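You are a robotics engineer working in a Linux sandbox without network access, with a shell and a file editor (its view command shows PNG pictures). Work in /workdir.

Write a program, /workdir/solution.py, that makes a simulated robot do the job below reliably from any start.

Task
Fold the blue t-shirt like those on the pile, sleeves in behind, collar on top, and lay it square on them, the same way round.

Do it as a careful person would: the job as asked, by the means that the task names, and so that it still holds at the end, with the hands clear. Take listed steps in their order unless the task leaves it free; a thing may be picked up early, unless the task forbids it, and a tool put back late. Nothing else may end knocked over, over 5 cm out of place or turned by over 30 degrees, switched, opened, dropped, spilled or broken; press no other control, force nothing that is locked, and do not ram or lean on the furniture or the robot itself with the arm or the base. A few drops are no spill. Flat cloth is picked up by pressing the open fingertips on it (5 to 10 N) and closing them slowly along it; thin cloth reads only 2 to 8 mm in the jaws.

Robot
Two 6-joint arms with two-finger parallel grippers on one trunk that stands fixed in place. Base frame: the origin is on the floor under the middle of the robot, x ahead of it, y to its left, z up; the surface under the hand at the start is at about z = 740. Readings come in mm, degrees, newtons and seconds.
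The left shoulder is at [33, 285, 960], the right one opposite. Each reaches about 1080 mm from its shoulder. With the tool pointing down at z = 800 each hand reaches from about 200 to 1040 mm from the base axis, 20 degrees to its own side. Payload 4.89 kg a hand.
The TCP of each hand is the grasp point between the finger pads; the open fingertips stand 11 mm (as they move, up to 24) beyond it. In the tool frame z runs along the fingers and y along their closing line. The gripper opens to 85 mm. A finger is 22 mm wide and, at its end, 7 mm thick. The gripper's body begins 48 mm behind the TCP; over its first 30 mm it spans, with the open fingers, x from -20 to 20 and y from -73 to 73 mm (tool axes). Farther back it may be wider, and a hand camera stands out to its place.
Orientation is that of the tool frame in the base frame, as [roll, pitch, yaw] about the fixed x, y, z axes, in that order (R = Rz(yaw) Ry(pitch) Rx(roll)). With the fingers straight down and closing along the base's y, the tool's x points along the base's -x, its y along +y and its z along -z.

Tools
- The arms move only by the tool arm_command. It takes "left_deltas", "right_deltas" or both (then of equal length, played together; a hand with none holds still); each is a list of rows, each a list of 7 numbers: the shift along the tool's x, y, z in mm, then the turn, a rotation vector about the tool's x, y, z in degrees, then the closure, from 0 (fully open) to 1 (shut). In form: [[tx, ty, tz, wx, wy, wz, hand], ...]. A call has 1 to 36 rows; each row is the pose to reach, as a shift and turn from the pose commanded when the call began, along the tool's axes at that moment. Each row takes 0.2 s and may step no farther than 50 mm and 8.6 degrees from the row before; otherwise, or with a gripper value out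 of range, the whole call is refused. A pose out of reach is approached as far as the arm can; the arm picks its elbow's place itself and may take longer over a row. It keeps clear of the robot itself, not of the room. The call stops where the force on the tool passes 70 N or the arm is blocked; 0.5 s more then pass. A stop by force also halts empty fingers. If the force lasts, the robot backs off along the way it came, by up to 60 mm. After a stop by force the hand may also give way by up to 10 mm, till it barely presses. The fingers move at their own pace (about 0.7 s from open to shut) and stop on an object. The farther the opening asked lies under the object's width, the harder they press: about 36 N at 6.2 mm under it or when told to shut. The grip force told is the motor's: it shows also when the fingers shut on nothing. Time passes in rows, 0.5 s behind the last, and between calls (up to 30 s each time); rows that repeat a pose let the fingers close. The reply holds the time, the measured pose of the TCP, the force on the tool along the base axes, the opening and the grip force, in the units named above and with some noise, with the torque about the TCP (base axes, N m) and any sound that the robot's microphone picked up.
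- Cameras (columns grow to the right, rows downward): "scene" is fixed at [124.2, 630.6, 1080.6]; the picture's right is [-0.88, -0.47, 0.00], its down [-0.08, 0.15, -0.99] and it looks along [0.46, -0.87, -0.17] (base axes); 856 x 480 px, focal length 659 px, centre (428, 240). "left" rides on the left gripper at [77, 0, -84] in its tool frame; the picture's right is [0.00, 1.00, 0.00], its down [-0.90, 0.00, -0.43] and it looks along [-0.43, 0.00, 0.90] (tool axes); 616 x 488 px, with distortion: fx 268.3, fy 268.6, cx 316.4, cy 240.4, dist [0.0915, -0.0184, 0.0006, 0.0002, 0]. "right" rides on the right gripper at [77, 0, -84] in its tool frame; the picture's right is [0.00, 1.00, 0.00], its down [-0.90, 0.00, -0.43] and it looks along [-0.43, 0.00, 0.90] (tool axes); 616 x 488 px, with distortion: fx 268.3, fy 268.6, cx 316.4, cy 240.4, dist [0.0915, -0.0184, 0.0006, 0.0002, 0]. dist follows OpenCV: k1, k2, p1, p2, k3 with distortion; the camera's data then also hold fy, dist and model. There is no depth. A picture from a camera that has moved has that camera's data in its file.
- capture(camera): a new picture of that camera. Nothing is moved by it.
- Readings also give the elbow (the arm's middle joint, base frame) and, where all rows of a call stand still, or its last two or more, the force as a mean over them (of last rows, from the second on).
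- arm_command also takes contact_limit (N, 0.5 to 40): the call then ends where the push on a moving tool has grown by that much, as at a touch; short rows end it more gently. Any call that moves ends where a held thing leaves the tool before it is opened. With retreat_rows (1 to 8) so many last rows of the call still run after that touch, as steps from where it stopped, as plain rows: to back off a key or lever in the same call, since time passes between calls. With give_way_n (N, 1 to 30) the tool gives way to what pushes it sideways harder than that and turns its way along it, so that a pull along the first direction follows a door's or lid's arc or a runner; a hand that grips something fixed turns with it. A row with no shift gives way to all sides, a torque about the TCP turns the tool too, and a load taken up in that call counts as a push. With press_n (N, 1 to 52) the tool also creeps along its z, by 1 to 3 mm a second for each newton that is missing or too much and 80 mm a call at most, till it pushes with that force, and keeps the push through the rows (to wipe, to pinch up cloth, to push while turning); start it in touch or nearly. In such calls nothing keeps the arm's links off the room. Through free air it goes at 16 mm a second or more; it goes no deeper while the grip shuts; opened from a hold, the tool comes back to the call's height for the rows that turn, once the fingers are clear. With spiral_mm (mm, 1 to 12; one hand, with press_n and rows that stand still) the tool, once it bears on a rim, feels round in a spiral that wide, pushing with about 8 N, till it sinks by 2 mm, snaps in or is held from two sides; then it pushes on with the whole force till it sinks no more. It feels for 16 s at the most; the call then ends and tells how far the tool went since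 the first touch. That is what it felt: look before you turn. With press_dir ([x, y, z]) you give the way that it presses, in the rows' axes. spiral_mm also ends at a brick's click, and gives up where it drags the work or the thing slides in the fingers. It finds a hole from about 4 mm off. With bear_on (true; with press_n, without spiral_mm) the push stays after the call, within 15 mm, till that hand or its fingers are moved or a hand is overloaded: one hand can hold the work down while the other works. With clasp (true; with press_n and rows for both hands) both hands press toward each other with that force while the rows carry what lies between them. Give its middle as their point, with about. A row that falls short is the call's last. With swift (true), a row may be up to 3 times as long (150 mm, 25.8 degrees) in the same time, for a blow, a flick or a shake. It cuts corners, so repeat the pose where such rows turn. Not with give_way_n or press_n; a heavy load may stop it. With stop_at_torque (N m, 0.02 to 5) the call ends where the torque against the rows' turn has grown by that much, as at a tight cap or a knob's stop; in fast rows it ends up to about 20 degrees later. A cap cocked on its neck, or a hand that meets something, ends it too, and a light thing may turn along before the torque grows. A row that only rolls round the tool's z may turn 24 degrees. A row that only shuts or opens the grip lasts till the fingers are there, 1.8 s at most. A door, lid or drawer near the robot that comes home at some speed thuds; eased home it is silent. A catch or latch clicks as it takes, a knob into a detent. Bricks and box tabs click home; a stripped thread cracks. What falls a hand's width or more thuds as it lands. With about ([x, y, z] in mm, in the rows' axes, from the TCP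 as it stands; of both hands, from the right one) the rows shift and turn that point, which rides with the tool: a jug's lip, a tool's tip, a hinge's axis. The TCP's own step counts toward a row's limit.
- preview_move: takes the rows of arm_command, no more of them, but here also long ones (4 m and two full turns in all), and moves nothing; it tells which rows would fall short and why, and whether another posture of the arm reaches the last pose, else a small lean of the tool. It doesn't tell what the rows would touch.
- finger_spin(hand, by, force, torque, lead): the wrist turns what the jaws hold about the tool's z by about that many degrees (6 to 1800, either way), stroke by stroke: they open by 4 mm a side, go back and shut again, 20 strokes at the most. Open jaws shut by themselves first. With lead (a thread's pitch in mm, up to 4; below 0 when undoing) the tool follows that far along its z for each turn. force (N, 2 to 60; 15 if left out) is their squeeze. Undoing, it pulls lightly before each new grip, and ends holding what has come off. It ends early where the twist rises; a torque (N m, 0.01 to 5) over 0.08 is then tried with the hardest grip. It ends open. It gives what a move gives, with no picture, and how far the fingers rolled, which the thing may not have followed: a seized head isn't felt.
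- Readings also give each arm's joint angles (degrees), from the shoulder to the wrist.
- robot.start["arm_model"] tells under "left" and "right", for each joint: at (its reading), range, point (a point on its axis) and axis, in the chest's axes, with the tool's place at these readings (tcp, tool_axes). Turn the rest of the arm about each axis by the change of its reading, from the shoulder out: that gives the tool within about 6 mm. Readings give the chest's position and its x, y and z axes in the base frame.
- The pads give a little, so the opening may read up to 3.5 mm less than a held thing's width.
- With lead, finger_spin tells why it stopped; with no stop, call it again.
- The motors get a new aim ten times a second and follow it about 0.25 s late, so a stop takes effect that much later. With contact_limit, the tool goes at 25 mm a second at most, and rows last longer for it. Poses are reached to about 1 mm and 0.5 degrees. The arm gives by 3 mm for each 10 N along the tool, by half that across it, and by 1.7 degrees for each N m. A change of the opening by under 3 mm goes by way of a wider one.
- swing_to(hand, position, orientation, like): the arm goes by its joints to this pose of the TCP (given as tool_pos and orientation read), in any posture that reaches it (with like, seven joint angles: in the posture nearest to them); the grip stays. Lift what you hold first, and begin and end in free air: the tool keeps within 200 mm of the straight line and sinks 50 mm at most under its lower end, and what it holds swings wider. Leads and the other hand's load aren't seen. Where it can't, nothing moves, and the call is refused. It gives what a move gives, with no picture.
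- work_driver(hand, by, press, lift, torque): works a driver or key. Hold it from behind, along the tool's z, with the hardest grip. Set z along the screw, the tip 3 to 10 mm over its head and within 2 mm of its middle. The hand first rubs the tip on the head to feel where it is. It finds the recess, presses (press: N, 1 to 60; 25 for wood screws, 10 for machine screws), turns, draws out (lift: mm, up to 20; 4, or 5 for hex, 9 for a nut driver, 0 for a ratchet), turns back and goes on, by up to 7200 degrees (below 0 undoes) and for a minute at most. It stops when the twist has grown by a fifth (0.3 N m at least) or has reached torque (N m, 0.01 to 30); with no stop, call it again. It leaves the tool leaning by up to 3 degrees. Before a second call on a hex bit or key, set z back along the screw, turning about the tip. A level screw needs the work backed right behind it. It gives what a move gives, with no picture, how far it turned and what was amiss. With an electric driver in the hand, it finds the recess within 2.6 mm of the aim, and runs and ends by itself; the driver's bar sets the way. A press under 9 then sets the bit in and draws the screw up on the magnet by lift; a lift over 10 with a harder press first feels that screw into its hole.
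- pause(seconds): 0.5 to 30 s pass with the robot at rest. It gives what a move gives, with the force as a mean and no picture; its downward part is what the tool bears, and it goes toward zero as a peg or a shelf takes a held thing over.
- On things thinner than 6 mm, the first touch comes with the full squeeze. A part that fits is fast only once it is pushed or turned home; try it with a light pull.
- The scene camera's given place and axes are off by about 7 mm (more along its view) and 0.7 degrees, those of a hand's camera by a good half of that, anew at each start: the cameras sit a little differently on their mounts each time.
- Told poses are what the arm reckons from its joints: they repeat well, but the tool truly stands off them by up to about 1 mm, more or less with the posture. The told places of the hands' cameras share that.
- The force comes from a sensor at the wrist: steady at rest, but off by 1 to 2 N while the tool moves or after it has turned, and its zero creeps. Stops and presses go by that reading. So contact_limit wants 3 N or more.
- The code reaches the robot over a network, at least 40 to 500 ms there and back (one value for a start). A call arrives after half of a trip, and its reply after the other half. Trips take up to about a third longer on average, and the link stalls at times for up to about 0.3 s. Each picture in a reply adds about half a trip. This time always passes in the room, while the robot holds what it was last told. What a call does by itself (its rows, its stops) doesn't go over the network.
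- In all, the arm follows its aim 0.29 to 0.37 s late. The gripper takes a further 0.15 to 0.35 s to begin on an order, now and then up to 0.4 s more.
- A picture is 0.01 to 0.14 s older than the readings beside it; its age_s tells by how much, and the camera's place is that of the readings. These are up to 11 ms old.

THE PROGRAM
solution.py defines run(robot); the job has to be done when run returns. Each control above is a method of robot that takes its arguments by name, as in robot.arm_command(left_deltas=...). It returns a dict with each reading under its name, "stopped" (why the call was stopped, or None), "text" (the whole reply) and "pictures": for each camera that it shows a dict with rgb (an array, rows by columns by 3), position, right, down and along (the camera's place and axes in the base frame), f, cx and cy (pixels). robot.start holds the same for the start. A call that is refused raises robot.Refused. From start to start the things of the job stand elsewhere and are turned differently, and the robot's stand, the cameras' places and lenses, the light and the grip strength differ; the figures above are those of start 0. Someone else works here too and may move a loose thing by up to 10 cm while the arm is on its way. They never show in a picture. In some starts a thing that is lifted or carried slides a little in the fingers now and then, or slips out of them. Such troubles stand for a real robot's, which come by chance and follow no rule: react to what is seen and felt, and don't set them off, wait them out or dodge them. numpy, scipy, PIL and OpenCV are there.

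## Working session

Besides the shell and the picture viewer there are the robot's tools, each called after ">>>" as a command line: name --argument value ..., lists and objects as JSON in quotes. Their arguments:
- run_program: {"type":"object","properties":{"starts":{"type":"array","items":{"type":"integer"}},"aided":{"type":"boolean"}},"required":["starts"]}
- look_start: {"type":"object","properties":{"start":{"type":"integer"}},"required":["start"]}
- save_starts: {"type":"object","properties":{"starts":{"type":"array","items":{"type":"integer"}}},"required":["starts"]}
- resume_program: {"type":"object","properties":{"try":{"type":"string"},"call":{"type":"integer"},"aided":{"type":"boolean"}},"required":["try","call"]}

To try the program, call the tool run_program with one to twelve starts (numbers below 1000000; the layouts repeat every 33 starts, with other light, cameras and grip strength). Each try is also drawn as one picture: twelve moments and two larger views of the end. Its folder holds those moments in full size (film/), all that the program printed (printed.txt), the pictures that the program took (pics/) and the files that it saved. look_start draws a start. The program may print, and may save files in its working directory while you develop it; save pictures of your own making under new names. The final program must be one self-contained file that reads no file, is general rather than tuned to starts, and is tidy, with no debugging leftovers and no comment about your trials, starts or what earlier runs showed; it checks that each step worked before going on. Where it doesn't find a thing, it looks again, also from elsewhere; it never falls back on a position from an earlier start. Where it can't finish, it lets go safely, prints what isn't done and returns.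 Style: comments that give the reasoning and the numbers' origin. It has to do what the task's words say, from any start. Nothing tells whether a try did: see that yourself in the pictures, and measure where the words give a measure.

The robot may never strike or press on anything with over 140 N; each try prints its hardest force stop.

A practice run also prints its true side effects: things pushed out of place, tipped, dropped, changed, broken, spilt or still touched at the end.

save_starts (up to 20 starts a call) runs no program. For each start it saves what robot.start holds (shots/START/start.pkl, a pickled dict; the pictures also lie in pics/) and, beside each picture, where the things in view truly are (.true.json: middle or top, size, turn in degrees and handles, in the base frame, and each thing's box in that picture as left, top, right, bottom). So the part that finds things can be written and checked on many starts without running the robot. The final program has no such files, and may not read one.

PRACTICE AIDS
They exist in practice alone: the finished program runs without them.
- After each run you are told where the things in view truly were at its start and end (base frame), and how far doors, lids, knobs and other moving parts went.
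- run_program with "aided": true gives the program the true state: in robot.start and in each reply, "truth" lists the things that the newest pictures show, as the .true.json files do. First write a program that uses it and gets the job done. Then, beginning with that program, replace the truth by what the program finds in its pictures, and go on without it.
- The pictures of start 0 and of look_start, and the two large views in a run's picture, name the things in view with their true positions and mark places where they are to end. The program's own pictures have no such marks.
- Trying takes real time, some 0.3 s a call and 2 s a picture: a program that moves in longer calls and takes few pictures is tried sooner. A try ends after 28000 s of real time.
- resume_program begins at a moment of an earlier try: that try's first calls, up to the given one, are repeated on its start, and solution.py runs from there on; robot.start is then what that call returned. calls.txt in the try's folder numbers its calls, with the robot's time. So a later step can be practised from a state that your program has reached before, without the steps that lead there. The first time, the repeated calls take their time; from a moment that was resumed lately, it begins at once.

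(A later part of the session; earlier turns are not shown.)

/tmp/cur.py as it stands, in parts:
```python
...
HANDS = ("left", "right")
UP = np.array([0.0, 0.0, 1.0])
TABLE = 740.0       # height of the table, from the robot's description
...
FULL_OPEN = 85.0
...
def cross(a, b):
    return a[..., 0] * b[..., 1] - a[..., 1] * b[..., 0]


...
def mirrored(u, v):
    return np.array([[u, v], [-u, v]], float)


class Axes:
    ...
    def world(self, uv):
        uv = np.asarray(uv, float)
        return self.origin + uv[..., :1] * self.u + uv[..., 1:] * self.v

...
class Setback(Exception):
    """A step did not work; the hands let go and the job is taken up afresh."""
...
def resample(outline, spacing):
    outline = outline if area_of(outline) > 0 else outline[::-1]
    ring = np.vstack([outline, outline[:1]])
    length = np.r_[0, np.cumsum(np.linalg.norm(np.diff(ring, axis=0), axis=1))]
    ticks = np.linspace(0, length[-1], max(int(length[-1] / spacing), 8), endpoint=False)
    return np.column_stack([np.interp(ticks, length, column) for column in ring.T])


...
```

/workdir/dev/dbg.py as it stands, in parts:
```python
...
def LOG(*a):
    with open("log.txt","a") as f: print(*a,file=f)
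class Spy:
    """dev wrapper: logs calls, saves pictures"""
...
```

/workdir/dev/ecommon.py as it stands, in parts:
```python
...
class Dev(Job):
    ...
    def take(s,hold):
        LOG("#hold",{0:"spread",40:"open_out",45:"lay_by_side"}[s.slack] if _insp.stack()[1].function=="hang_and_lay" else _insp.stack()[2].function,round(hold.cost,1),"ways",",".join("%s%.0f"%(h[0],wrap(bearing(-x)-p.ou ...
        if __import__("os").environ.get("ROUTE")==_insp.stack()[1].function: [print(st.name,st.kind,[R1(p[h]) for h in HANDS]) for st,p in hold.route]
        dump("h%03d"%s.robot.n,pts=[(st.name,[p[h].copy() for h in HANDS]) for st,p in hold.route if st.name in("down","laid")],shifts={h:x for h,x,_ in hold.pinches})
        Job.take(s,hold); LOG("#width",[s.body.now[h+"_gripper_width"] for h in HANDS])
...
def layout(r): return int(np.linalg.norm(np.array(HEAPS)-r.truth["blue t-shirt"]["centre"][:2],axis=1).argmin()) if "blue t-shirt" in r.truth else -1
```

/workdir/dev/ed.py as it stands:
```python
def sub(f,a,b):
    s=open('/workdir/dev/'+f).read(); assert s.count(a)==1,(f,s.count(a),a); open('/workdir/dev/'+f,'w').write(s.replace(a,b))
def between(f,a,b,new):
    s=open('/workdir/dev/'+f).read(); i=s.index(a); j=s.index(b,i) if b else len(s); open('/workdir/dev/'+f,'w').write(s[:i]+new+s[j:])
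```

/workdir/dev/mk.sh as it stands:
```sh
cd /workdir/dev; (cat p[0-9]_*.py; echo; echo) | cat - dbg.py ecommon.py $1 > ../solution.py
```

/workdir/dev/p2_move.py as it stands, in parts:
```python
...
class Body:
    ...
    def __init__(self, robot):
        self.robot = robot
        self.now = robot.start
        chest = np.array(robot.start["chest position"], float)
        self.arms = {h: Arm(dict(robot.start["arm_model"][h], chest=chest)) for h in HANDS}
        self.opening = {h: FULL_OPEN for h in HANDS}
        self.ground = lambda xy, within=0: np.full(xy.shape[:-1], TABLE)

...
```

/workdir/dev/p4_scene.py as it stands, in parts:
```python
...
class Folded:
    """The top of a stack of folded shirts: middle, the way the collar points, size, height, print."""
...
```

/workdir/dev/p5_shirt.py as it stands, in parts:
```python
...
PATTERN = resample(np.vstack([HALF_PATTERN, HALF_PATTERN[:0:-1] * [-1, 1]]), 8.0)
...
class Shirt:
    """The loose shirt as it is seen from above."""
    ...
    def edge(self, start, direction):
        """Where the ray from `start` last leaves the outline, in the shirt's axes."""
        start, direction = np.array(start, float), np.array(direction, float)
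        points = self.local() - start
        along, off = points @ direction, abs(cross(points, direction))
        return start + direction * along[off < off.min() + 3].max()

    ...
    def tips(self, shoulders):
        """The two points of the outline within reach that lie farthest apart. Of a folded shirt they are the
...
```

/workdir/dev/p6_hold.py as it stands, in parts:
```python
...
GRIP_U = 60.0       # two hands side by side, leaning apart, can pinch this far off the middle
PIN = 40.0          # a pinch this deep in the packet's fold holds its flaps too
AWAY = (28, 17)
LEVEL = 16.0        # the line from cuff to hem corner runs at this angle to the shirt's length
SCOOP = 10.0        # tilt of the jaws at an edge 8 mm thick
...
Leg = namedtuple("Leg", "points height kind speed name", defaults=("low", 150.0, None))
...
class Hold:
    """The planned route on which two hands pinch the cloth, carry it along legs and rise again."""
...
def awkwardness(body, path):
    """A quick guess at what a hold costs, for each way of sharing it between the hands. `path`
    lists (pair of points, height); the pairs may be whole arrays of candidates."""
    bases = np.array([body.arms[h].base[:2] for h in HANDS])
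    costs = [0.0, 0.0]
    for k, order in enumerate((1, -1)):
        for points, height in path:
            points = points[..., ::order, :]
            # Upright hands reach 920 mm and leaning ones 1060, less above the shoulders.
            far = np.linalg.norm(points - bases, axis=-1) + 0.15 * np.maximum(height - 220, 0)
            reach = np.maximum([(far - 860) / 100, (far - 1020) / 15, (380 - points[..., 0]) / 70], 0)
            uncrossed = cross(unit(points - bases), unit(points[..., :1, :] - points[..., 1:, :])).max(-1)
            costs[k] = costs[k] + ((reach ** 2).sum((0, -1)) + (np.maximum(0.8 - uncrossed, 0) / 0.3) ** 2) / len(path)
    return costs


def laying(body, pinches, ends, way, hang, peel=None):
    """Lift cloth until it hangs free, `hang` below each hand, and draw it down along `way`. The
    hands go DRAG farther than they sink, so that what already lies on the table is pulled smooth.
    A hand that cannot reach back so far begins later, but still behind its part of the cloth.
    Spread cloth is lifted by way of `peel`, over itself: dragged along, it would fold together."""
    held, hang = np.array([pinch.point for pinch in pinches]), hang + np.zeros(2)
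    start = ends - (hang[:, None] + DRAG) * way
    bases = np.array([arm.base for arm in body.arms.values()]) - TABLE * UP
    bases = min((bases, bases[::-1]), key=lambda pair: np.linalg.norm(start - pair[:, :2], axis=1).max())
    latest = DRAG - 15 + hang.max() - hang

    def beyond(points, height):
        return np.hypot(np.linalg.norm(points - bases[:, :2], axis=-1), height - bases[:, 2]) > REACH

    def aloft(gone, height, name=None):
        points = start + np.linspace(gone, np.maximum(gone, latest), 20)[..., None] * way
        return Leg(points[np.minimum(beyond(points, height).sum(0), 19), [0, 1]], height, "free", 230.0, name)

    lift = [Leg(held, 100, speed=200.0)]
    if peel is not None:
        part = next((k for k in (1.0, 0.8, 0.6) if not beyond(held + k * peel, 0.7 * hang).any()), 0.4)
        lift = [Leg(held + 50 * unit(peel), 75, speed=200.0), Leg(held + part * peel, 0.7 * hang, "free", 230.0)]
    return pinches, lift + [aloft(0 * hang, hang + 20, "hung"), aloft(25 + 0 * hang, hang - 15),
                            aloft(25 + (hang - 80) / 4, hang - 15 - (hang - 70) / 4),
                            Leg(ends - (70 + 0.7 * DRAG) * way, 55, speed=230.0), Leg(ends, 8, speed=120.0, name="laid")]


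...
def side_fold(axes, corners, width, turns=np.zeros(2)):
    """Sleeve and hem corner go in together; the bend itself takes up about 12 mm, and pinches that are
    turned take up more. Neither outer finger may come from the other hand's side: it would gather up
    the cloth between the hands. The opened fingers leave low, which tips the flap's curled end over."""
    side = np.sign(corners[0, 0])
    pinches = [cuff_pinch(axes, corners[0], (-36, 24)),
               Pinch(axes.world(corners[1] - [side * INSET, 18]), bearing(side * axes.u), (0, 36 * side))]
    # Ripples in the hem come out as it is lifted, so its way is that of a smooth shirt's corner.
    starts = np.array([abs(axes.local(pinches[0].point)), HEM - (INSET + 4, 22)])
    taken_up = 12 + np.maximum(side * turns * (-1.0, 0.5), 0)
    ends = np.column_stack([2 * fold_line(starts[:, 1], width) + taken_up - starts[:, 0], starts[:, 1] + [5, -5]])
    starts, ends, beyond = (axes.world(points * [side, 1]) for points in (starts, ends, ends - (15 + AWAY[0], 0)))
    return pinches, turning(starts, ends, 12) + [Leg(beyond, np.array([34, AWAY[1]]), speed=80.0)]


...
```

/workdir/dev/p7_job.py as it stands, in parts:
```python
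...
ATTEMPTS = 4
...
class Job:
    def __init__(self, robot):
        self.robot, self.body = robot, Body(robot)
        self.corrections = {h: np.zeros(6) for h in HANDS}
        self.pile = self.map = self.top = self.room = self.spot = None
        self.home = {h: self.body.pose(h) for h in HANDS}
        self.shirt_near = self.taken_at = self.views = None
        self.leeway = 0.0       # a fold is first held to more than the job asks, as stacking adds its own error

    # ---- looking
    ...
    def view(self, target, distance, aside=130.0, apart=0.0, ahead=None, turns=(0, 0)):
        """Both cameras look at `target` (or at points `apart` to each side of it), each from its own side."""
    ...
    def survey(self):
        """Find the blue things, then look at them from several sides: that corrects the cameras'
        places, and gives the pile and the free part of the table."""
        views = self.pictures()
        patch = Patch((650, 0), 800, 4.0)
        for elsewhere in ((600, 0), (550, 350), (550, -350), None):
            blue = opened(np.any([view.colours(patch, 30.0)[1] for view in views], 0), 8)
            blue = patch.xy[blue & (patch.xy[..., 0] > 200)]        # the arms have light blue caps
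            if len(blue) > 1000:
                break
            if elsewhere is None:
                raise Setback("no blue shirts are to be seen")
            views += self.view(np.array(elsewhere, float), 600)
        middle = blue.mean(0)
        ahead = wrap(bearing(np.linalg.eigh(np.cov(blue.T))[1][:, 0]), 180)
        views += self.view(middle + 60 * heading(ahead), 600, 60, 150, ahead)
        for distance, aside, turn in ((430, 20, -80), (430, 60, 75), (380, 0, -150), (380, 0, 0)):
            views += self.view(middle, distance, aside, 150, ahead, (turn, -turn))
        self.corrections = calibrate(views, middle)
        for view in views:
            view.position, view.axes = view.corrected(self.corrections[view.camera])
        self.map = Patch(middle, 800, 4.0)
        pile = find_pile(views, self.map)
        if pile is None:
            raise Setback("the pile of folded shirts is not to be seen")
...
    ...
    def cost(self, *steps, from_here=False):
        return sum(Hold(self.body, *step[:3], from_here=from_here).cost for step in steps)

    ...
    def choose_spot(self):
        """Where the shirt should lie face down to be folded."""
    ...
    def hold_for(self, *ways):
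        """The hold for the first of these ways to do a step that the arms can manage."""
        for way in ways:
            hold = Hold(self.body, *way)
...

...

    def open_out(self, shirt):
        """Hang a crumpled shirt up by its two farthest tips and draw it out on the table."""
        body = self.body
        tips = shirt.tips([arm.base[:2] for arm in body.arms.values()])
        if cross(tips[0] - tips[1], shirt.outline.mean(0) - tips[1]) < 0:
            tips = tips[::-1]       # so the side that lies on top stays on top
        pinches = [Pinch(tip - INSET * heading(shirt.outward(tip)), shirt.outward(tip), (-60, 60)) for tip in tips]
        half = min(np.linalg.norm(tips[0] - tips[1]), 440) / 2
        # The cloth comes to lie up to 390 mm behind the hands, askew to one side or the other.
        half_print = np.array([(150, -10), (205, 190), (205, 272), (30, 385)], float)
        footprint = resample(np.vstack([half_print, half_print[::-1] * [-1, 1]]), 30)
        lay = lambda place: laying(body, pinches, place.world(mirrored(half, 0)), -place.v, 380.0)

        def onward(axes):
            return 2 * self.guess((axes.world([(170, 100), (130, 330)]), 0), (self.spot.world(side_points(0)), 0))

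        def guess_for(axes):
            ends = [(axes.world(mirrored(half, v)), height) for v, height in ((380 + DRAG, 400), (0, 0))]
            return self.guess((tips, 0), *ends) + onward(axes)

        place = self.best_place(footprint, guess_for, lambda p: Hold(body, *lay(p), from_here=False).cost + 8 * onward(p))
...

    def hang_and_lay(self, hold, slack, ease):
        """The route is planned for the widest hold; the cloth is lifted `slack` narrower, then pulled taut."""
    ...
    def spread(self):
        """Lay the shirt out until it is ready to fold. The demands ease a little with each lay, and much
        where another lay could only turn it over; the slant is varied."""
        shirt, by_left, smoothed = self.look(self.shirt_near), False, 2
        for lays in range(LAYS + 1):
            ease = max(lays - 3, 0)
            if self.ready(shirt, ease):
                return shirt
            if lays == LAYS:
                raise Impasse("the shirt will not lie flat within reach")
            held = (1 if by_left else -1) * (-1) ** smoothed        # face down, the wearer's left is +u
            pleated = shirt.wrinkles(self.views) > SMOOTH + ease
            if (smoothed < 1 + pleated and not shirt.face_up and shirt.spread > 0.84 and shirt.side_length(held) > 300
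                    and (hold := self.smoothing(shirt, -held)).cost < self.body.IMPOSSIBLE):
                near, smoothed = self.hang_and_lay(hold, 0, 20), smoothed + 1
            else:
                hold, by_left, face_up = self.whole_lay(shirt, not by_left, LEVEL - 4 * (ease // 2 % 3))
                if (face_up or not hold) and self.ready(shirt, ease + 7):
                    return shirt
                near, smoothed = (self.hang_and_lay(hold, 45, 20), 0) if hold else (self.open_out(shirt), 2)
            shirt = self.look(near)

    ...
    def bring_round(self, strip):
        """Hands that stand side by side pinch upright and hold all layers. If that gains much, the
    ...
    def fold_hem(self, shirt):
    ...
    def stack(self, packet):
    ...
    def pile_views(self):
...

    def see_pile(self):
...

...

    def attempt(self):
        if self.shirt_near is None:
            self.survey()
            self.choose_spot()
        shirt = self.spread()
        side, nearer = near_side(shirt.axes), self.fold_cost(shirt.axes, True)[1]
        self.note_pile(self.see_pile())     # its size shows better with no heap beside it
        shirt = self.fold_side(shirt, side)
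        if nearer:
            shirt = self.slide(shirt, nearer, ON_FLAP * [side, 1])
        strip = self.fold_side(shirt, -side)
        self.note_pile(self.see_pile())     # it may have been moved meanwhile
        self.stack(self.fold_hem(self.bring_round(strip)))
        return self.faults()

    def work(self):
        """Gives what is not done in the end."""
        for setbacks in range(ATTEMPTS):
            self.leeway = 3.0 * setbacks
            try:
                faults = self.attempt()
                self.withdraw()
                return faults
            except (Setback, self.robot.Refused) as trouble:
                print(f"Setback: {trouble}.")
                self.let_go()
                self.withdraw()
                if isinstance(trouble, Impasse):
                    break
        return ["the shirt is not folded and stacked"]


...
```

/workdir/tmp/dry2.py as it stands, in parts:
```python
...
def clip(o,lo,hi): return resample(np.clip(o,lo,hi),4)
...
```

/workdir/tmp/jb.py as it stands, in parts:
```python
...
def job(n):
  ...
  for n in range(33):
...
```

```bash
cd /workdir/dev; mkdir -p old40; cp p[0-9]_*.py ecommon.py old40/; cat > /tmp/e.py <<'E'
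from ed import *
f='p6_hold.py'
sub(f,'''AWAY = (28, 17)
''','')
sub(f,'''the cloth between the hands. The opened fingers leave low, which tips the flap's curled end over."""''',
'''the cloth between the hands. At the hem the opened fingers leave low, which tips the flap's curled
    end over; at the cuff they would catch in the sleeve, so there they rise at once."""''')
sub(f,'''ends - (15 + AWAY[0], 0)))''','''ends - [(25, 0), (39, 0)]))''')
sub(f,'''Leg(beyond, np.array([34, AWAY[1]]), speed=80.0)''','''Leg(beyond, np.array([82, 17]))''')
f='p7_job.py'
sub(f,'''        self.leeway = 0.0       # a fold is first held to more than the job asks, as stacking adds its own error
''','''        self.setbacks = 0

    @property
    def leeway(self):
        """A fold is first held to more than the job asks, as stacking adds its own error."""
        return 3.0 * self.setbacks
''')
sub(f,'''        places, and gives the pile and the free part of the table."""''','''        places, and gives the pile and the free part of the table. After a setback they are other sides."""''')
sub(f,'''            views += self.view(middle, distance, aside, 150, ahead, (turn, -turn))''','''            distance, turn = distance + 30 * self.setbacks, turn + 20 * self.setbacks
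            views += self.view(middle, distance, aside, 150, ahead, (turn, -turn))''')
between(f,'''    def open_out(self, shirt):''','''        if cross(tips[0]''','''    def open_out(self, shirt, tips, level=0.0):
        """Hang a crumpled shirt up by two tips, which lie at this level, and draw it out on the table."""
        body = self.body
''')
sub(f,'''        lay = lambda place: laying(body, pinches, place.world(mirrored(half, 0)), -place.v, 380.0)

''','''
        def lay(place):
            return *laying(body, pinches, place.world(mirrored(half, 0)), -place.v, 380.0), level

''')
sub(f,'''lambda p: Hold(body, *lay(p), from_here=False).cost + 8 * onward(p))
        return self.hang_and_lay(self.hold_for(lay(place)), 40, 8)''','''lambda axes: self.cost(lay(axes)) + 8 * onward(axes))
        return self.hang_and_lay(self.hold_for(lay(place)), min(40, half - GRIP_U), 8)''')
sub(f,'''                near, smoothed = (self.hang_and_lay(hold, 45, 20), 0) if hold else (self.open_out(shirt), 2)
''','''                if hold:
                    near, smoothed = self.hang_and_lay(hold, 45, 20), 0
                else:
                    near, smoothed = self.open_out(shirt, shirt.tips(self.body.shoulders[:, :2])), 2
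''')
sub(f,'''    def attempt(self):''','''    def take_back(self):
        """Lift a badly stacked shirt off the pile by its shoulders, so that its folds drop open."""
        top = self.see_pile()
        shirt = Shirt(top.outline, True, top.axes)
        shoulders = [shirt.edge((side * (GRIP_U + 8), 0), (0, -1)) for side in (1, -1)]
        self.shirt_near = self.open_out(shirt, top.axes.world(shoulders), self.pile.height + 12)

    def attempt(self):''')
sub(f,'''        self.stack(self.fold_hem(self.bring_round(strip)))
        return self.faults()
''','''        self.stack(self.fold_hem(self.bring_round(strip)))
        faults = self.faults()
        if faults and self.setbacks < ATTEMPTS - 2:
            self.take_back()
            raise Setback("; ".join(faults))
        return faults
''')
sub(f,'''        for setbacks in range(ATTEMPTS):
            self.leeway = 3.0 * setbacks
''','''        while self.setbacks < ATTEMPTS:
''')
sub(f,'''                print(f"Setback: {trouble}.")
''','''                print(f"Setback: {trouble}.")
                self.setbacks += 1
''')
sub('p2_move.py','''        self.opening = {h: FULL_OPEN for h in HANDS}
''','''        self.shoulders = np.array([self.arms[h].base for h in HANDS])
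        self.opening = {h: FULL_OPEN for h in HANDS}
''')
sub('p6_hold.py','''    bases = np.array([body.arms[h].base[:2] for h in HANDS])
''','''    bases = body.shoulders[:, :2]
''')
sub('p6_hold.py','''np.array([arm.base for arm in body.arms.values()]) - TABLE * UP''','''body.shoulders - TABLE * UP''')
sub('ecommon.py','''{0:"spread",40:"open_out",45:"lay_by_side"}[s.slack]''','''{0:"spread",45:"lay_by_side"}.get(s.slack,"open_out")''')
E
PYTHONPATH=. python3 /tmp/e.py; cat > e34.py <<'E'
class Forced(Dev):
    once=True
    def faults(s):
        r=Dev.faults(s)
        if s.once: s.once=False; return ["forced"]
        return r
def run(robot):
    r=Spy(robot); n=layout(r)
    LOG("#V",n)
    (Forced if n in(0,5,9,13,16,21) else Dev)(r).work()
E
sh mk.sh e34.py; cd ../tmp; cat > t.py <<'E'
exec(open('jb.py').read().split("if __name__")[0])
for n in map(int,sys.argv[1:]):
    s=job(n); s.pictures=lambda:[0]; s.choose_spot(); s.pile_views(); p=Folded.__new__(Folded); vars(p).update(vars(s.pile))
    p.outline=p.axes.world(resample(np.clip(resample(PATTERN,4),(-92,-9),(92,222)),4)-(0,111)); p.outline=resample(p.outline,4); s.see_pile=lambda:p
    T=s.take
    def tk(h): print(n,round(h.cost),h.turns,[(st.name,[np.round(q[k]).astype(int).tolist() for k in HANDS]) for st,q in h.route if st.name in('down','hung','laid')]); T(h)
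    s.take=tk
    try: s.take_back()
    except Setback as e: print(n,e)
E
export OMP_NUM_THREADS=1 OPENBLAS_NUM_THREADS=1; python3 t.py 0 5 16 22 & python3 t.py 9 13 21 31 7; wait
```

```text
0 5 [0. 0.] [('down', [[590, 369, 810, -54, 7, -10], [585, 240, 810, 50, 8, 9]]), ('hung', [[454, 161, 1140, -92, -1, -12], [367, 57, 1140, 12, 0, 0]]), ('laid', [[784, -115, 750, -92, -1, -12], [696, -219, 748, 12, 0, 0]])]
5 11 [0. 0.] [('down', [[641, 122, 813, -70, 4, -11], [606, -2, 813, 37, 10, 7]]), ('hung', [[572, -26, 1140, -144, -10, -7], [436, -26, 1140, -37, 7, 10]]), ('laid', [[572, -456, 753, -144, 5, -26], [436, -456, 748, -37, 0, 0]])]
16 4 [0. 0.] [('down', [[663, 331, 810, -58, 6, -10], [651, 203, 810, 47, 8, 9]]), ('hung', [[340, -66, 1140, -43, 0, 0], [363, -200, 1140, 62, 6, 11]]), ('laid', [[763, 8, 748, -43, 0, 0], [787, -126, 750, 62, 6, 11]])]
22 the cloth is out of reach
9 the cloth is out of reach
13 6 [0. 0.] [('down', [[478, 214, 813, -50, 8, -9], [484, 85, 813, 55, 7, 10]]), ('hung', [[489, 50, 1140, -132, -8, -9], [355, 26, 1140, -28, 0, 0]]), ('laid', [[564, -374, 751, -132, 1, -17], [430, -397, 748, -28, 0, 0]])]
21 12 [0. 0.] [('down', [[638, 191, 816, -55, 7, -10], [633, 63, 816, 50, 8, 9]]), ('hung', [[550, 42, 1140, -112, -5, -11], [433, -26, 1140, -8, 0, 0]]), ('laid', [[765, -330, 754, -112, 13, -31], [648, -398, 748, -8, 0, 0]])]
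31 43 [  0. -12.] [('down', [[946, 330, 811, -59, 2, -3], [928, 199, 817, 34, 33, 22]]), ('hung', [[589, -48, 1140, -43, 9, -8], [613, -182, 1140, 50, 8, 9]]), ('laid', [[1013, 26, 755, -43, 35, -16], [1036, -108, 754, 50, 34, 3]])]
7 9 [0. 0.] [('down', [[511, 362, 813, -1, 12, 0], [614, 284, 813, 107, -4, 11]]), ('hung', [[662, 219, 1140, -114, -5, -11], [544, 151, 1140, -6, 0, 0]]), ('laid', [[877, -154, 753, -114, 17, -21], [759, -222, 748, -6, 0, 0]])]
```

```bash
cd /workdir/dev; wc -l p[0-9]_*.py; cat p7_job.py
```

```text
   99 p0_head.py
   69 p1_arm.py
  238 p2_move.py
  154 p3_see.py
   92 p4_scene.py
  108 p5_shirt.py
  274 p6_hold.py
  559 p7_job.py
 1593 total
# ------------------------ The job

LAYS = 12           # two to four lays spread a shirt; far more mean that there is no room for it
ATTEMPTS = 4
SMOOTH = 13.0       # wrinkles: a smooth shirt gives 9 to 12, one pleat 14 or more


class Job:
    def __init__(self, robot):
        self.robot, self.body = robot, Body(robot)
        self.corrections = {h: np.zeros(6) for h in HANDS}
        self.pile = self.map = self.top = self.room = self.spot = None
        self.home = {h: self.body.pose(h) for h in HANDS}
        self.shirt_near = self.taken_at = self.views = None
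        self.setbacks = 0

    @property
    def leeway(self):
        """A fold is first held to more than the job asks, as stacking adds its own error."""
        return 3.0 * self.setbacks

    # ---- looking

    def pictures(self):
        return [View(self.robot.capture(camera=h)["pictures"][h], h, self.corrections[h]) for h in HANDS]

    def view(self, target, distance, aside=130.0, apart=0.0, ahead=None, turns=(0, 0)):
        """Both cameras look at `target` (or at points `apart` to each side of it), each from its own side."""
        body = self.body
        ahead = bearing(target) if ahead is None else ahead
        for extra in (0, 60, 120):
            left = heading(ahead + 90)
            cost, route = body.plan([Stop({h: body.viewpoint(h, at(target + s * apart * left, 0), distance,
                                                             ahead + turn, s * (aside + extra) * left)
                                           for h, s, turn in zip(HANDS, (1, -1), turns)}, "fixed")], flips=(0,))
            if cost < body.IMPOSSIBLE:
                self.go(route)
                if min(body.opening.values()) < FULL_OPEN:      # wide fingers hide least, but need room
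                    body.grip({h: FULL_OPEN for h in HANDS})
                return self.pictures()
        return []

    def survey(self):
        """Find the blue things, then look at them from several sides: that corrects the cameras'
        places, and gives the pile and the free part of the table. After a setback they are other sides."""
        views = self.pictures()
        patch = Patch((650, 0), 800, 4.0)
        for elsewhere in ((600, 0), (550, 350), (550, -350), None):
            blue = opened(np.any([view.colours(patch, 30.0)[1] for view in views], 0), 8)
            blue = patch.xy[blue & (patch.xy[..., 0] > 200)]        # the arms have light blue caps
            if len(blue) > 1000:
                break
            if elsewhere is None:
                raise Setback("no blue shirts are to be seen")
            views += self.view(np.array(elsewhere, float), 600)
        middle = blue.mean(0)
        ahead = wrap(bearing(np.linalg.eigh(np.cov(blue.T))[1][:, 0]), 180)
        views += self.view(middle + 60 * heading(ahead), 600, 60, 150, ahead)
        for distance, aside, turn in ((430, 20, -80), (430, 60, 75), (380, 0, -150), (380, 0, 0)):
            distance, turn = distance + 30 * self.setbacks, turn + 20 * self.setbacks
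            views += self.view(middle, distance, aside, 150, ahead, (turn, -turn))
        self.corrections = calibrate(views, middle)
        for view in views:
            view.position, view.axes = view.corrected(self.corrections[view.camera])
        self.map = Patch(middle, 800, 4.0)
        pile = find_pile(views, self.map)
        if pile is None:
            raise Setback("the pile of folded shirts is not to be seen")
        self.top = table_top(views, self.map, pile)
        self.note_pile(pile)
        loose = opened(silhouette(views, self.map, 10.0)[0], 3) & (self.room > 0)
        if not blobs(loose, 300):
            raise Setback("no loose shirt is to be seen beside the pile")
        self.shirt_near = self.map.xy[max(blobs(loose, 300), key=np.sum)].mean(0)

    def note_pile(self, pile):
        """Work out the free table, and the heights that hands and arms must keep above."""
        self.pile, patch = pile, self.map
        under_pile = patch.fill(pile.corners(12))
        free = self.top & ~under_pile
        self.room = (ndimage.distance_transform_edt(free) - ndimage.distance_transform_edt(~free)) * patch.step
        # Whatever is not bare table counts as 70 mm high, except the gap between table and robot.
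        behind_edge = np.any([patch.sample(self.top, k * patch.xy) for k in np.linspace(0.3, 0.94, 17)], 0)
        to_things = ndimage.distance_transform_edt(~(under_pile | (behind_edge & ~self.top))) * patch.step
        self.body.ground = lambda xy, within=24: TABLE + (patch.sample(to_things, xy) <= within) * max(70.0, pile.height + 10)

    def see_shirt(self, near, distance=560.0, height=4.0):
        """The loose shirt's outline, and whether its print shows."""
        for _ in range(4):
            views = self.views = self.view(near, distance)
            for view in views:
                view.hide(np.array([at(c, h) for c in self.pile.corners(14) for h in (0, self.pile.height)]))
            patch = Patch(near, 480, 2.0)
            cloth, white, seen = silhouette(views, patch, height)
            cloth = opened(cloth, 2) & (self.map.sample(self.room, patch.xy) > -60)
            found = max(blobs(cloth, 3000), key=np.sum, default=None)
            if found is not None:
                outline = patch.outline(found)
                cut = patch.sample(cv2.dilate((~seen).astype("u1"), disc(3)), outline) > 0
                cut &= ~patch.sample(patch.fill(self.pile.corners(50)), outline)
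                near = self.shirt_near = outline.mean(0)
                if cut.sum() < 3:
                    return outline, (white & found).sum() > 500
            distance = min(distance + 80, 700)
        self.shirt_near = None
        raise Setback("the loose shirt is not to be seen")

    # ---- choosing places on the table

    def guess(self, *path):
        return np.minimum(*awkwardness(self.body, path))

    def best_place(self, footprint, guess_for, cost_of):
        """Where to lay something down. All places are rated by room and by a guess at the holds that
        follow; the best are planned in full, the more of them the harder they turn out."""
        def cramped(axes):
            return (np.maximum(45 - self.map.sample(self.room, axes.world(footprint)).min(-1), 0) / 14) ** 2

        def rated(middle, collar):
            place = centred(footprint, middle, collar)
            return 8 * cramped(place) + cost_of(place), middle, place

        cells = self.map.xy[::5, ::5][self.room[::5, ::5] > 130]
        middles, collars = np.repeat(cells, 36, 0), np.tile(np.arange(0.0, 360, 10), len(cells))
        axes = centred(footprint, middles[:, None], collars[:, None])
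        guesses = cramped(axes) + guess_for(axes)
        best = (np.inf,)
        for tried in range(1, 13):
            k = guesses.argmin()
            best = min(best, rated(middles[k], collars[k]), key=itemgetter(0))
            if best[0] < 16 * tried:
                return best[2]
            guesses[(np.linalg.norm(middles - middles[k], axis=1) < 70) & (abs(wrap(collars - collars[k])) < 15)] = np.inf
        for _ in range(3):      # at the limit of reach a small shift or turn may do it
            for step in np.vstack([np.diag([20, 20, 7]), -np.diag([20, 20, 7])]):
                if best[0] > self.body.IMPOSSIBLE:
                    best = min(best, rated(best[1] + step[:2], best[2].collar + step[2]), key=itemgetter(0))
        return best[2]

    def cost(self, *steps, from_here=False):
        return sum(Hold(self.body, *step[:3], from_here=from_here).cost for step in steps)

    def last_steps(self, axes):
        length = self.pile.size[1]
        return hem_fold(axes, mirrored(GRIP_U, HEM[1]), length), stacking(axes, length, self.pile, self.short(length))

    def guess_last_steps(self, axes):
        hem = [(axes.world(mirrored(GRIP_U, v)), 0) for v in (HEM[1] + 30, 80)]
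        fold = mirrored(GRIP_U, self.pile.size[1])
        return self.guess(*hem) + self.guess((axes.world(fold), 0), (self.pile.axes.world(fold[::-1]), 0))

    def fold_cost(self, place, from_here=False):
        """What both side folds would cost with the shirt flat in this place, and to where it had
        best be drawn, if at all, once its near side is folded in."""
        width, side = self.pile.size[0], near_side(place)

        def fold(axes, side):
            return self.cost(side_fold(axes, CORNERS * [side, 1], width), from_here=from_here)

        best = (fold(place, -side), None)
        if best[0] > 8:
            half_folded = np.minimum(PATTERN, (width / 2, np.inf))
            shifts = np.array([way * heading(turn) for way in range(20, 161, 20) for turn in (0, -30, 30)])
            rooms = self.map.sample(self.room, place.world((half_folded + shifts[:, None]) * [side, 1])).min(-1)
            shift = shifts[np.argmax(shifts[:, 0] - np.maximum(35 - rooms, 0) ** 2 / 40)]
            nearer = Axes(place.world(shift * [side, 1]), place.collar)
            cost = 6 + self.cost(sliding(place, nearer, ON_FLAP * [side, 1]), from_here=from_here) + fold(nearer, -side)
            best = min(best, (cost, nearer), key=itemgetter(0))
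        return fold(place, side) + best[0], best[1]

    def short(self, length):
        """By how much the hands fall short of hanging the packet over the pile's collar."""
        for short in np.arange(0.0, 100, 3):
            points = self.pile.axes.world(mirrored(GRIP_U, short - length / 2 - 4))
            poses = [np.r_[at(p, length + self.pile.height + 26), self.pile.axes.collar + 90, 0, 0] for p in points]
            if all(self.body.choices(h, Stop(None), pose)[0][0] < self.body.IMPOSSIBLE for h, pose in zip(HANDS, poses)):
                return short
        return 0.0

    def choose_spot(self):
        """Where the shirt should lie face down to be folded."""
        def drawback(axes, side):
            """The trailing hem corner bunches up if it sweeps over the pile. Where the shirt can only be laid
            toward its right, the first lay ends face up, which costs one more."""
            sweep = (HEM * [-1, 1] - np.outer((20, 50, 80, 110), heading(LEVEL))) * [side, 1]
            return (self.body.ground(axes.world(sweep)) > TABLE).sum(-1) + (side < 0)

        def guess_for(axes):
            lays = [self.guess((axes.world((CORNERS + [DRAG + 20, -100]) * [-side, 1]), 420)) + 3 * drawback(axes, side)
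                    for side in (1, -1)]
            folds = [self.guess((axes.world((CORNERS - [(50, 20), (20, 5)]) * [side, 1]), 0)) for side in (1, -1)]
            return np.minimum(*lays) + sum(folds) + np.minimum(self.guess_last_steps(axes), 6)

        def cost_of(place):
            lay = np.inf
            for side in (1, -1):
                if lay > 30 * drawback(place, side):
                    cost = self.side_hold(place, CORNERS * [-side, 1], place, side, from_here=False)[0]
                    lay = min(lay, 30 * drawback(place, side) + cost)
            # A laid shirt lies up to 4 degrees askew; the folds must be possible either way.
            turned = [centred(PATTERN, place.world(PATTERN.mean(0)), place.collar + turn) for turn in (-4, 4)]
            return lay + np.mean([self.fold_cost(axes)[0] for axes in turned])

        self.spot = self.best_place(PATTERN[::3], guess_for, cost_of)
        if self.map.sample(self.room, self.spot.world(PATTERN)).min() < -35:
            raise Impasse("there is no room to spread the shirt within reach of both hands")

    def side_hold(self, axes, corners, place, side, slant=LEVEL, from_here=True):
        """Cost and hold for a lay by one side. With the hands level the shirt hangs evenly between them;
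        drawn straight across, which is only for want of reach, it tends to pleat."""
        best = (np.inf,)
        for *manner, drawback in ((slant, True, 0), (slant, False, 100), (0.0, False, 250)):
            if best[0] > drawback:
                hold = Hold(self.body, *side_lay(self.body, axes, corners, place, side, *manner), from_here=from_here)
                best = min(best, (hold.cost + drawback, hold), key=itemgetter(0))
        return best

    # ---- handling

    def go(self, route, until=None):
        if not self.body.play(route, until):
            raise Setback(f"a move fell short ({self.body.now['stopped'] or 'out of reach'})")

    def hold_for(self, *ways):
        """The hold for the first of these ways to do a step that the arms can manage."""
        for way in ways:
            hold = Hold(self.body, *way)
            if hold.cost < self.body.IMPOSSIBLE:
                return hold
        raise Setback("the cloth is out of reach")

    def take(self, hold):
        body = self.body
        body.opening = {h: hold.opening for h in HANDS}
        self.go(hold.route, "over")
        # The force sensors' zero creeps by up to 10 N, and a press goes by their reading.
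        idle = self.robot.pause(seconds=0.5)
        self.taken_at = {h: body.pose(h) for h in HANDS}
        self.go(hold.route, "down")
        for h, shift, pinch in hold.pinches:
            self.pinch(h, shift, pinch, idle[h + "_force"][2])

    def pinch(self, hand, shift, pinch, idle_force):
        """Press the fingertips on and shut them slowly; after a miss, try deeper and harder."""
        body = self.body
        down = body.pose(hand)
        for tries, force in enumerate((7.0, 9.0, 10.0, 10.0)):
            if tries:
                again = down + tries * np.r_[6 * unit(shift) - 0.7 * UP, 0, 0, 0]
                raised = np.r_[30 * UP, 0, 0, 0]
                body.opening[hand] = pinch.opening
                body.command({hand: [body.pose(hand) + raised] * 2 + [again + raised] * 3 + [again + raised / 3, again]})
            # With the zero too far off no press can be asked for; the fingers' own lengthening then gives 7 N.
            press = dict(press_n=max(force + idle_force, 1.0), press_dir=(-body.frame(hand)[2]).tolist())
            body.grip({hand: 0.0}, 6, {hand: shift}, **(press if force + idle_force > 0 else {}))
            layers = max(pinch.layers - (tries > 0), min(pinch.layers, 2))
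            if (layers - 0.7) * LAYER < body.now[hand + "_gripper_width"] < 20:       # wider jaws are stuck
                return
        raise Setback("the cloth could not be pinched")

    def check_held(self):
        """Two layers of this cloth read 1.4 mm or more; empty jaws read 0."""
        if min(self.body.now[h + "_gripper_width"] for h in HANDS) < 0.6:
            raise Setback("a hand holds no cloth")

    def carry(self, hold, until):
        self.go(hold.route, until)
        self.check_held()

    def tauten(self, most):
        """Move the hands apart until the cloth pulls, and give the width at which it is just taut."""
        body = self.body
        line = body.tip("left") - body.tip("right")
< truncated lines 284-300 >
...ems()}
            low = {h: pose - np.r_[50 * UP, 0, 0, 0] for h, pose in self.taken_at.items()}
            cost, route = body.plan([Stop(high, speed=150.0), Stop(low, speed=120.0)], flips=(0,))
            if cost < body.IMPOSSIBLE:
                body.play(route)
        body.grip({h: OPENING for h in HANDS}, 2)
        self.taken_at = None

    def withdraw(self):
        """Raise the hands and take them to their places at the start: together, or one first."""
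        body = self.body
        raised = {h: body.pose(h) + np.r_[max(TABLE + 200 - body.tip(h)[2], 0) * UP, 0, 0, 0] for h in HANDS}
        ways = [[raised, self.home], [self.home]] + [[raised, {**raised, h: self.home[h]}, self.home] for h in HANDS]
        cost, route = min((body.plan([Stop(poses) for poses in way]) for way in ways), key=itemgetter(0))
        if cost < body.IMPOSSIBLE:
            body.play(route)

    # ---- the steps

    def open_out(self, shirt, tips, level=0.0):
        """Hang a crumpled shirt up by two tips, which lie at this level, and draw it out on the table."""
        body = self.body
        if cross(tips[0] - tips[1], shirt.outline.mean(0) - tips[1]) < 0:
            tips = tips[::-1]       # so the side that lies on top stays on top
        pinches = [Pinch(tip - INSET * heading(shirt.outward(tip)), shirt.outward(tip), (-60, 60)) for tip in tips]
        half = min(np.linalg.norm(tips[0] - tips[1]), 440) / 2
        # The cloth comes to lie up to 390 mm behind the hands, askew to one side or the other.
        half_print = np.array([(150, -10), (205, 190), (205, 272), (30, 385)], float)
        footprint = resample(np.vstack([half_print, half_print[::-1] * [-1, 1]]), 30)

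        def lay(place):
            return *laying(body, pinches, place.world(mirrored(half, 0)), -place.v, 380.0), level

        def onward(axes):
            return 2 * self.guess((axes.world([(170, 100), (130, 330)]), 0), (self.spot.world(side_points(0)), 0))

        def guess_for(axes):
            ends = [(axes.world(mirrored(half, v)), height) for v, height in ((380 + DRAG, 400), (0, 0))]
            return self.guess((tips, 0), *ends) + onward(axes)

        place = self.best_place(footprint, guess_for, lambda axes: self.cost(lay(axes)) + 8 * onward(axes))
        return self.hang_and_lay(self.hold_for(lay(place)), min(40, half - GRIP_U), 8)

    def hang_and_lay(self, hold, slack, ease):
        """The route is planned for the widest hold; the cloth is lifted `slack` narrower, then pulled taut."""
        most = hold.width()
        self.take(hold)
        hold.narrow(self.body, min(most - slack, np.linalg.norm(self.body.tip("left") - self.body.tip("right"))), "hung")
        self.carry(hold, "hung")
        hold.narrow(self.body, self.tauten(most + ease) - ease)
        self.put_down(hold)
        return np.mean([self.body.tip(h)[:2] for h in HANDS], 0) - 200 * hold.forward

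    def whole_lay(self, shirt, by_left, slant):
        """Hung by the cuff and the hem corner of one side, the shirt and its other sleeve fall straight.
        As far as reach allows it is laid face down (turning it over and back rolls its front askew on
        its back), and taken by the wearer's left or right as wished. Gives the hold, if there is one,
        whether that is by the left, and whether the shirt will end face up."""
        best = (np.inf, None, False, False)
        if shirt.spread > 0.55 and min(shirt.disorder(1), shirt.disorder(-1)) < 155:
            for side, toward in product((1, -1), repeat=2):
                cost, hold = self.side_hold(shirt.axes, shirt.corners(side), self.spot, toward, slant)
                left, face_up = (side > 0) != shirt.face_up, (side != toward) != shirt.face_up
                if hold.cost < self.body.IMPOSSIBLE:
                    best = min(best, (cost + 450 * (left != by_left) + 600 * face_up, hold, left, face_up), key=itemgetter(0))
        return best[1:]

    def smoothing(self, shirt, side):
        """Pleats form on the side that hung free. Lifted by that side to about the middle, stretched and
        drawn down again while the other side stays on the table, the cloth must lie flat."""
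        still = align(PATTERN[side * PATTERN[:, 0] < -100], shirt.outline, shirt.axes)[0]
        place = Axes(still.world(20 * heading(LEVEL) * [side, 1]), still.collar)
        return Hold(self.body, *side_lay(self.body, shirt.axes, shirt.corners(side), place, side, LEVEL, True, 220.0))

    def look(self, near):
        return Shirt(*self.see_shirt(near))

    def ready(self, shirt, ease):
        """Whether the shirt lies flat, face down and within reach. A pleat of 15 mm takes 3.5 % off its area."""
        return (not shirt.face_up and shirt.spread > 0.985 - 0.005 * ease and shirt.flaw() < 20 + 3 * ease
                and shirt.wrinkles(self.views) < SMOOTH + ease and self.fold_cost(shirt.axes, True)[0] < self.body.IMPOSSIBLE)

    def spread(self):
        """Lay the shirt out until it is ready to fold. The demands ease a little with each lay, and much
        where another lay could only turn it over; the slant is varied."""
        shirt, by_left, smoothed = self.look(self.shirt_near), False, 2
        for lays in range(LAYS + 1):
            ease = max(lays - 3, 0)
            if self.ready(shirt, ease):
                return shirt
            if lays == LAYS:
                raise Impasse("the shirt will not lie flat within reach")
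            held = (1 if by_left else -1) * (-1) ** smoothed        # face down, the wearer's left is +u
            pleated = shirt.wrinkles(self.views) > SMOOTH + ease
            if (smoothed < 1 + pleated and not shirt.face_up and shirt.spread > 0.84 and shirt.side_length(held) > 300
                    and (hold := self.smoothing(shirt, -held)).cost < self.body.IMPOSSIBLE):
                near, smoothed = self.hang_and_lay(hold, 0, 20), smoothed + 1
            else:
                hold, by_left, face_up = self.whole_lay(shirt, not by_left, LEVEL - 4 * (ease // 2 % 3))
                if (face_up or not hold) and self.ready(shirt, ease + 7):
                    return shirt
                if hold:
                    near, smoothed = self.hang_and_lay(hold, 45, 20), 0
                else:
                    near, smoothed = self.open_out(shirt, shirt.tips(self.body.shoulders[:, :2])), 2
            shirt = self.look(near)

    def follow(self, shirt, untouched, height):
        """Look again after a fold; the part of the outline that was left alone tells any shift."""
        outline, face_up = self.see_shirt(shirt.middle, 500.0, height)
        part = shirt.local()[untouched(*shirt.local().T)]
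        return Shirt(outline, face_up, align(part, outline, align(part, outline, shirt.axes)[0], scale=5.0)[0])

    def turn_over(self, *ways):
        hold = self.hold_for(*ways)
        self.take(hold)
        self.put_down(hold)

    def fold_side(self, shirt, side):
        width, corners = self.pile.size[0], shirt.corners(side)
        turns = Hold(self.body, *side_fold(shirt.axes, corners, width)).turns
        self.turn_over(side_fold(shirt.axes, corners, width, turns))
        shirt = self.follow(shirt, lambda u, v: (side * u < 0) | ((side * u < 65) & (v < 100)), 7.0)
        off = [side * shirt.edge((0, v), (side, 0))[0] - fold_line(v, width) for v in range(60, 400, 20)]
        # Only the upper half gives the packet's width; the lower one may well be narrower.
        if max(max(off) - 21, -min(off) - 30, -np.mean(off[:9]) - 10) > self.leeway:
            raise Setback("a side did not fold in straight")
        return shirt

    def slide(self, shirt, place, points):
        hold = self.hold_for(sliding(shirt.axes, place, points))
        self.take(hold)
        self.taken_at = None
        # Half a millimetre deeper than the press, the fingertips stay in touch although poses are 1 mm off.
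        pressed = {h: self.body.tip(h)[2] - corner_drop(self.body.pose(h)) - 0.5 for h in HANDS}
        for _, poses in hold.route[:-1]:
            for h, pose in poses.items():
                pose[2] = pressed[h] + corner_drop(pose)
        self.go(hold.route, "laid")
        self.go(hold.route)
        moved = self.follow(Shirt(place.world(shirt.local()), False, place), lambda u, v: abs(u) < HEM[0] + 10, 7.0)
        if not -0.04 < moved.spread - shirt.spread < 0.08:      # sliding draws small pleats out
            raise Setback("the shirt lost its shape as it was slid")
        return moved

    def bring_round(self, strip):
        """Hands that stand side by side pinch upright and hold all layers. If that gains much, the
        strip is slid to where they stand best for the hem and for the way to the pile."""
        footprint, now = resample(strip.local(), 25), strip.axes
        room = lambda axes: self.map.sample(self.room, axes.world(footprint)).min(-1)

        def blocked(axes):
            start, end = (a.world(ON_STRIP.mean(0)) for a in (now, axes))
            way = [centred(ON_STRIP, start + k * (end - start), now.collar + k * wrap(axes.collar - now.collar))
                   for k in np.linspace(0.2, 1, 5)]
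            return np.any([room(a) < min(12, room(now) - 4) for a in way], 0) * self.body.IMPOSSIBLE

        def guess_for(axes):
            return blocked(axes) + self.guess_last_steps(axes) + self.guess(*[(a.world(ON_STRIP), 0) for a in (now, axes)])

        def cost_of(place):
            return blocked(place) + 2 * self.cost(*self.last_steps(place)) + self.cost(sliding(now, place, ON_STRIP))

        place = self.best_place(footprint, guess_for, cost_of)
        worthwhile = cost_of(place) + 20 < 2 * self.cost(*self.last_steps(now))
        return self.slide(strip, place, ON_STRIP) if worthwhile else strip

    def fold_hem(self, shirt):
        length = self.pile.size[1]
        v = shirt.edge((0, 0), (0, 1))[1] - INSET
        sides = np.array([shirt.edge((0, v), (side, 0))[0] for side in (1, -1)])

        def way(apart):
            across = sides.mean() + np.array([0.5, -0.5]) * max(np.ptp(sides) - 40, apart)
            return hem_fold(shirt.axes, np.array([shirt.edge((u, 0), (0, 1)) for u in across]), length)

        self.turn_over(*map(way, 2 * GRIP_U + np.array([-8, 0, 8])))
        packet = self.follow(shirt, lambda u, v: v < length - 60, 14.0)
        size = fit_box(packet.outline, packet.axes.collar)[1]
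        if abs(size - self.pile.size).max() > 18 + self.leeway:
            raise Setback("the hem did not fold up to the pile's size")
        if packet.extreme((0, -1))[1] < -10 - self.leeway:
            raise Setback("the hem was folded up past the collar")
        return packet

    def stack(self, packet):
        box, (_, length) = fit_box(packet.outline, packet.axes.collar)
        axes = Axes(box.origin, (box.collar + packet.axes.collar) / 2)
        axes = Axes(axes.world((0, -length / 2)), axes.collar)
        shorts = self.short(length) + np.arange(0, 25, 4)
        hold = self.hold_for(*(stacking(axes, length, self.pile, short) for short in shorts))
        self.take(hold)
        self.carry(hold, "hung")
        self.carry(hold, "above")
        self.put_down(hold)

    def pile_views(self):
        near = self.pile.axes.origin
        return self.view(near, 420, ahead=self.pile.axes.collar) + self.view(near, 420, turns=(-70, 70))

    def see_pile(self):
        return Folded(self.pile_views(), self.pile.axes.origin)

    def faults(self):
        """What is amiss with the shirt on the pile. The limits are those of a neat fold."""
        pile, views = self.pile, self.pile_views()
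        top = Folded(views, pile.axes.origin)
        if top.height < pile.height + 15:
            raise Setback("the shirt has not come to lie on the pile")
        u, v = pile.axes.local(top.outline).T
        edges = np.array([np.percentile(u, 85), -np.percentile(u, 15), -v.min(), v.max()])
        patch, juts = Patch(pile.axes.origin, 200, 2.0), []
        for s, view, edge in zip((1, -1), views, np.maximum(edges, pile.size[0] / 2)):
            # A flap low at a side shows only from that side, and a slanting view makes a neat side bulge too.
            cloth = opened(view.colours(patch, pile.height + 5)[1], 2) & patch.fill(pile.corners(45))
            slant = abs(s * pile.axes.local(view.position[:2])[0] - edge) / (view.position[2] - TABLE)
            juts.append(np.max(s * pile.axes.local(patch.xy[cloth])[:, 0], initial=0) - edge - slant * pile.height)
        checks = {"its edges lie over 25 mm off the pile's": abs(edges - np.repeat(pile.size / 2, 2)).max() > 25,
                  "it is not smooth and square": top.fullness < 0.84 or top.height > pile.height + 48,
                  "it does not lie face up, the same way round": (len(top.print) < 0.4 * len(pile.print)
                                                                  or abs(wrap(top.axes.collar - pile.axes.collar)) > 10),
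                  "cloth sticks out by over 15 mm": max(juts) > 15}
        return [fault for fault, found in checks.items() if found]

    def take_back(self):
        """Lift a badly stacked shirt off the pile by its shoulders, so that its folds drop open."""
        top = self.see_pile()
        shirt = Shirt(top.outline, True, top.axes)
        shoulders = [shirt.edge((side * (GRIP_U + 8), 0), (0, -1)) for side in (1, -1)]
        self.shirt_near = self.open_out(shirt, top.axes.world(shoulders), self.pile.height + 12)

    def attempt(self):
        if self.shirt_near is None:
            self.survey()
            self.choose_spot()
        shirt = self.spread()
        side, nearer = near_side(shirt.axes), self.fold_cost(shirt.axes, True)[1]
        self.note_pile(self.see_pile())     # its size shows better with no heap beside it
        shirt = self.fold_side(shirt, side)
        if nearer:
            shirt = self.slide(shirt, nearer, ON_FLAP * [side, 1])
        strip = self.fold_side(shirt, -side)
        self.note_pile(self.see_pile())     # it may have been moved meanwhile
        self.stack(self.fold_hem(self.bring_round(strip)))
        faults = self.faults()
        if faults and self.setbacks < ATTEMPTS - 2:
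            self.take_back()
            raise Setback("; ".join(faults))
        return faults

    def work(self):
        """Gives what is not done in the end."""
        while self.setbacks < ATTEMPTS:
            try:
                faults = self.attempt()
                self.withdraw()
                return faults
            except (Setback, self.robot.Refused) as trouble:
                print(f"Setback: {trouble}.")
                self.setbacks += 1
                self.let_go()
                self.withdraw()
                if isinstance(trouble, Impasse):
                    break
        return ["the shirt is not folded and stacked"]


def run(robot):
    faults = Job(robot).work()
    print("Not done: " + "; ".join(faults) + "." if faults else "The shirt lies folded on the pile.")
```

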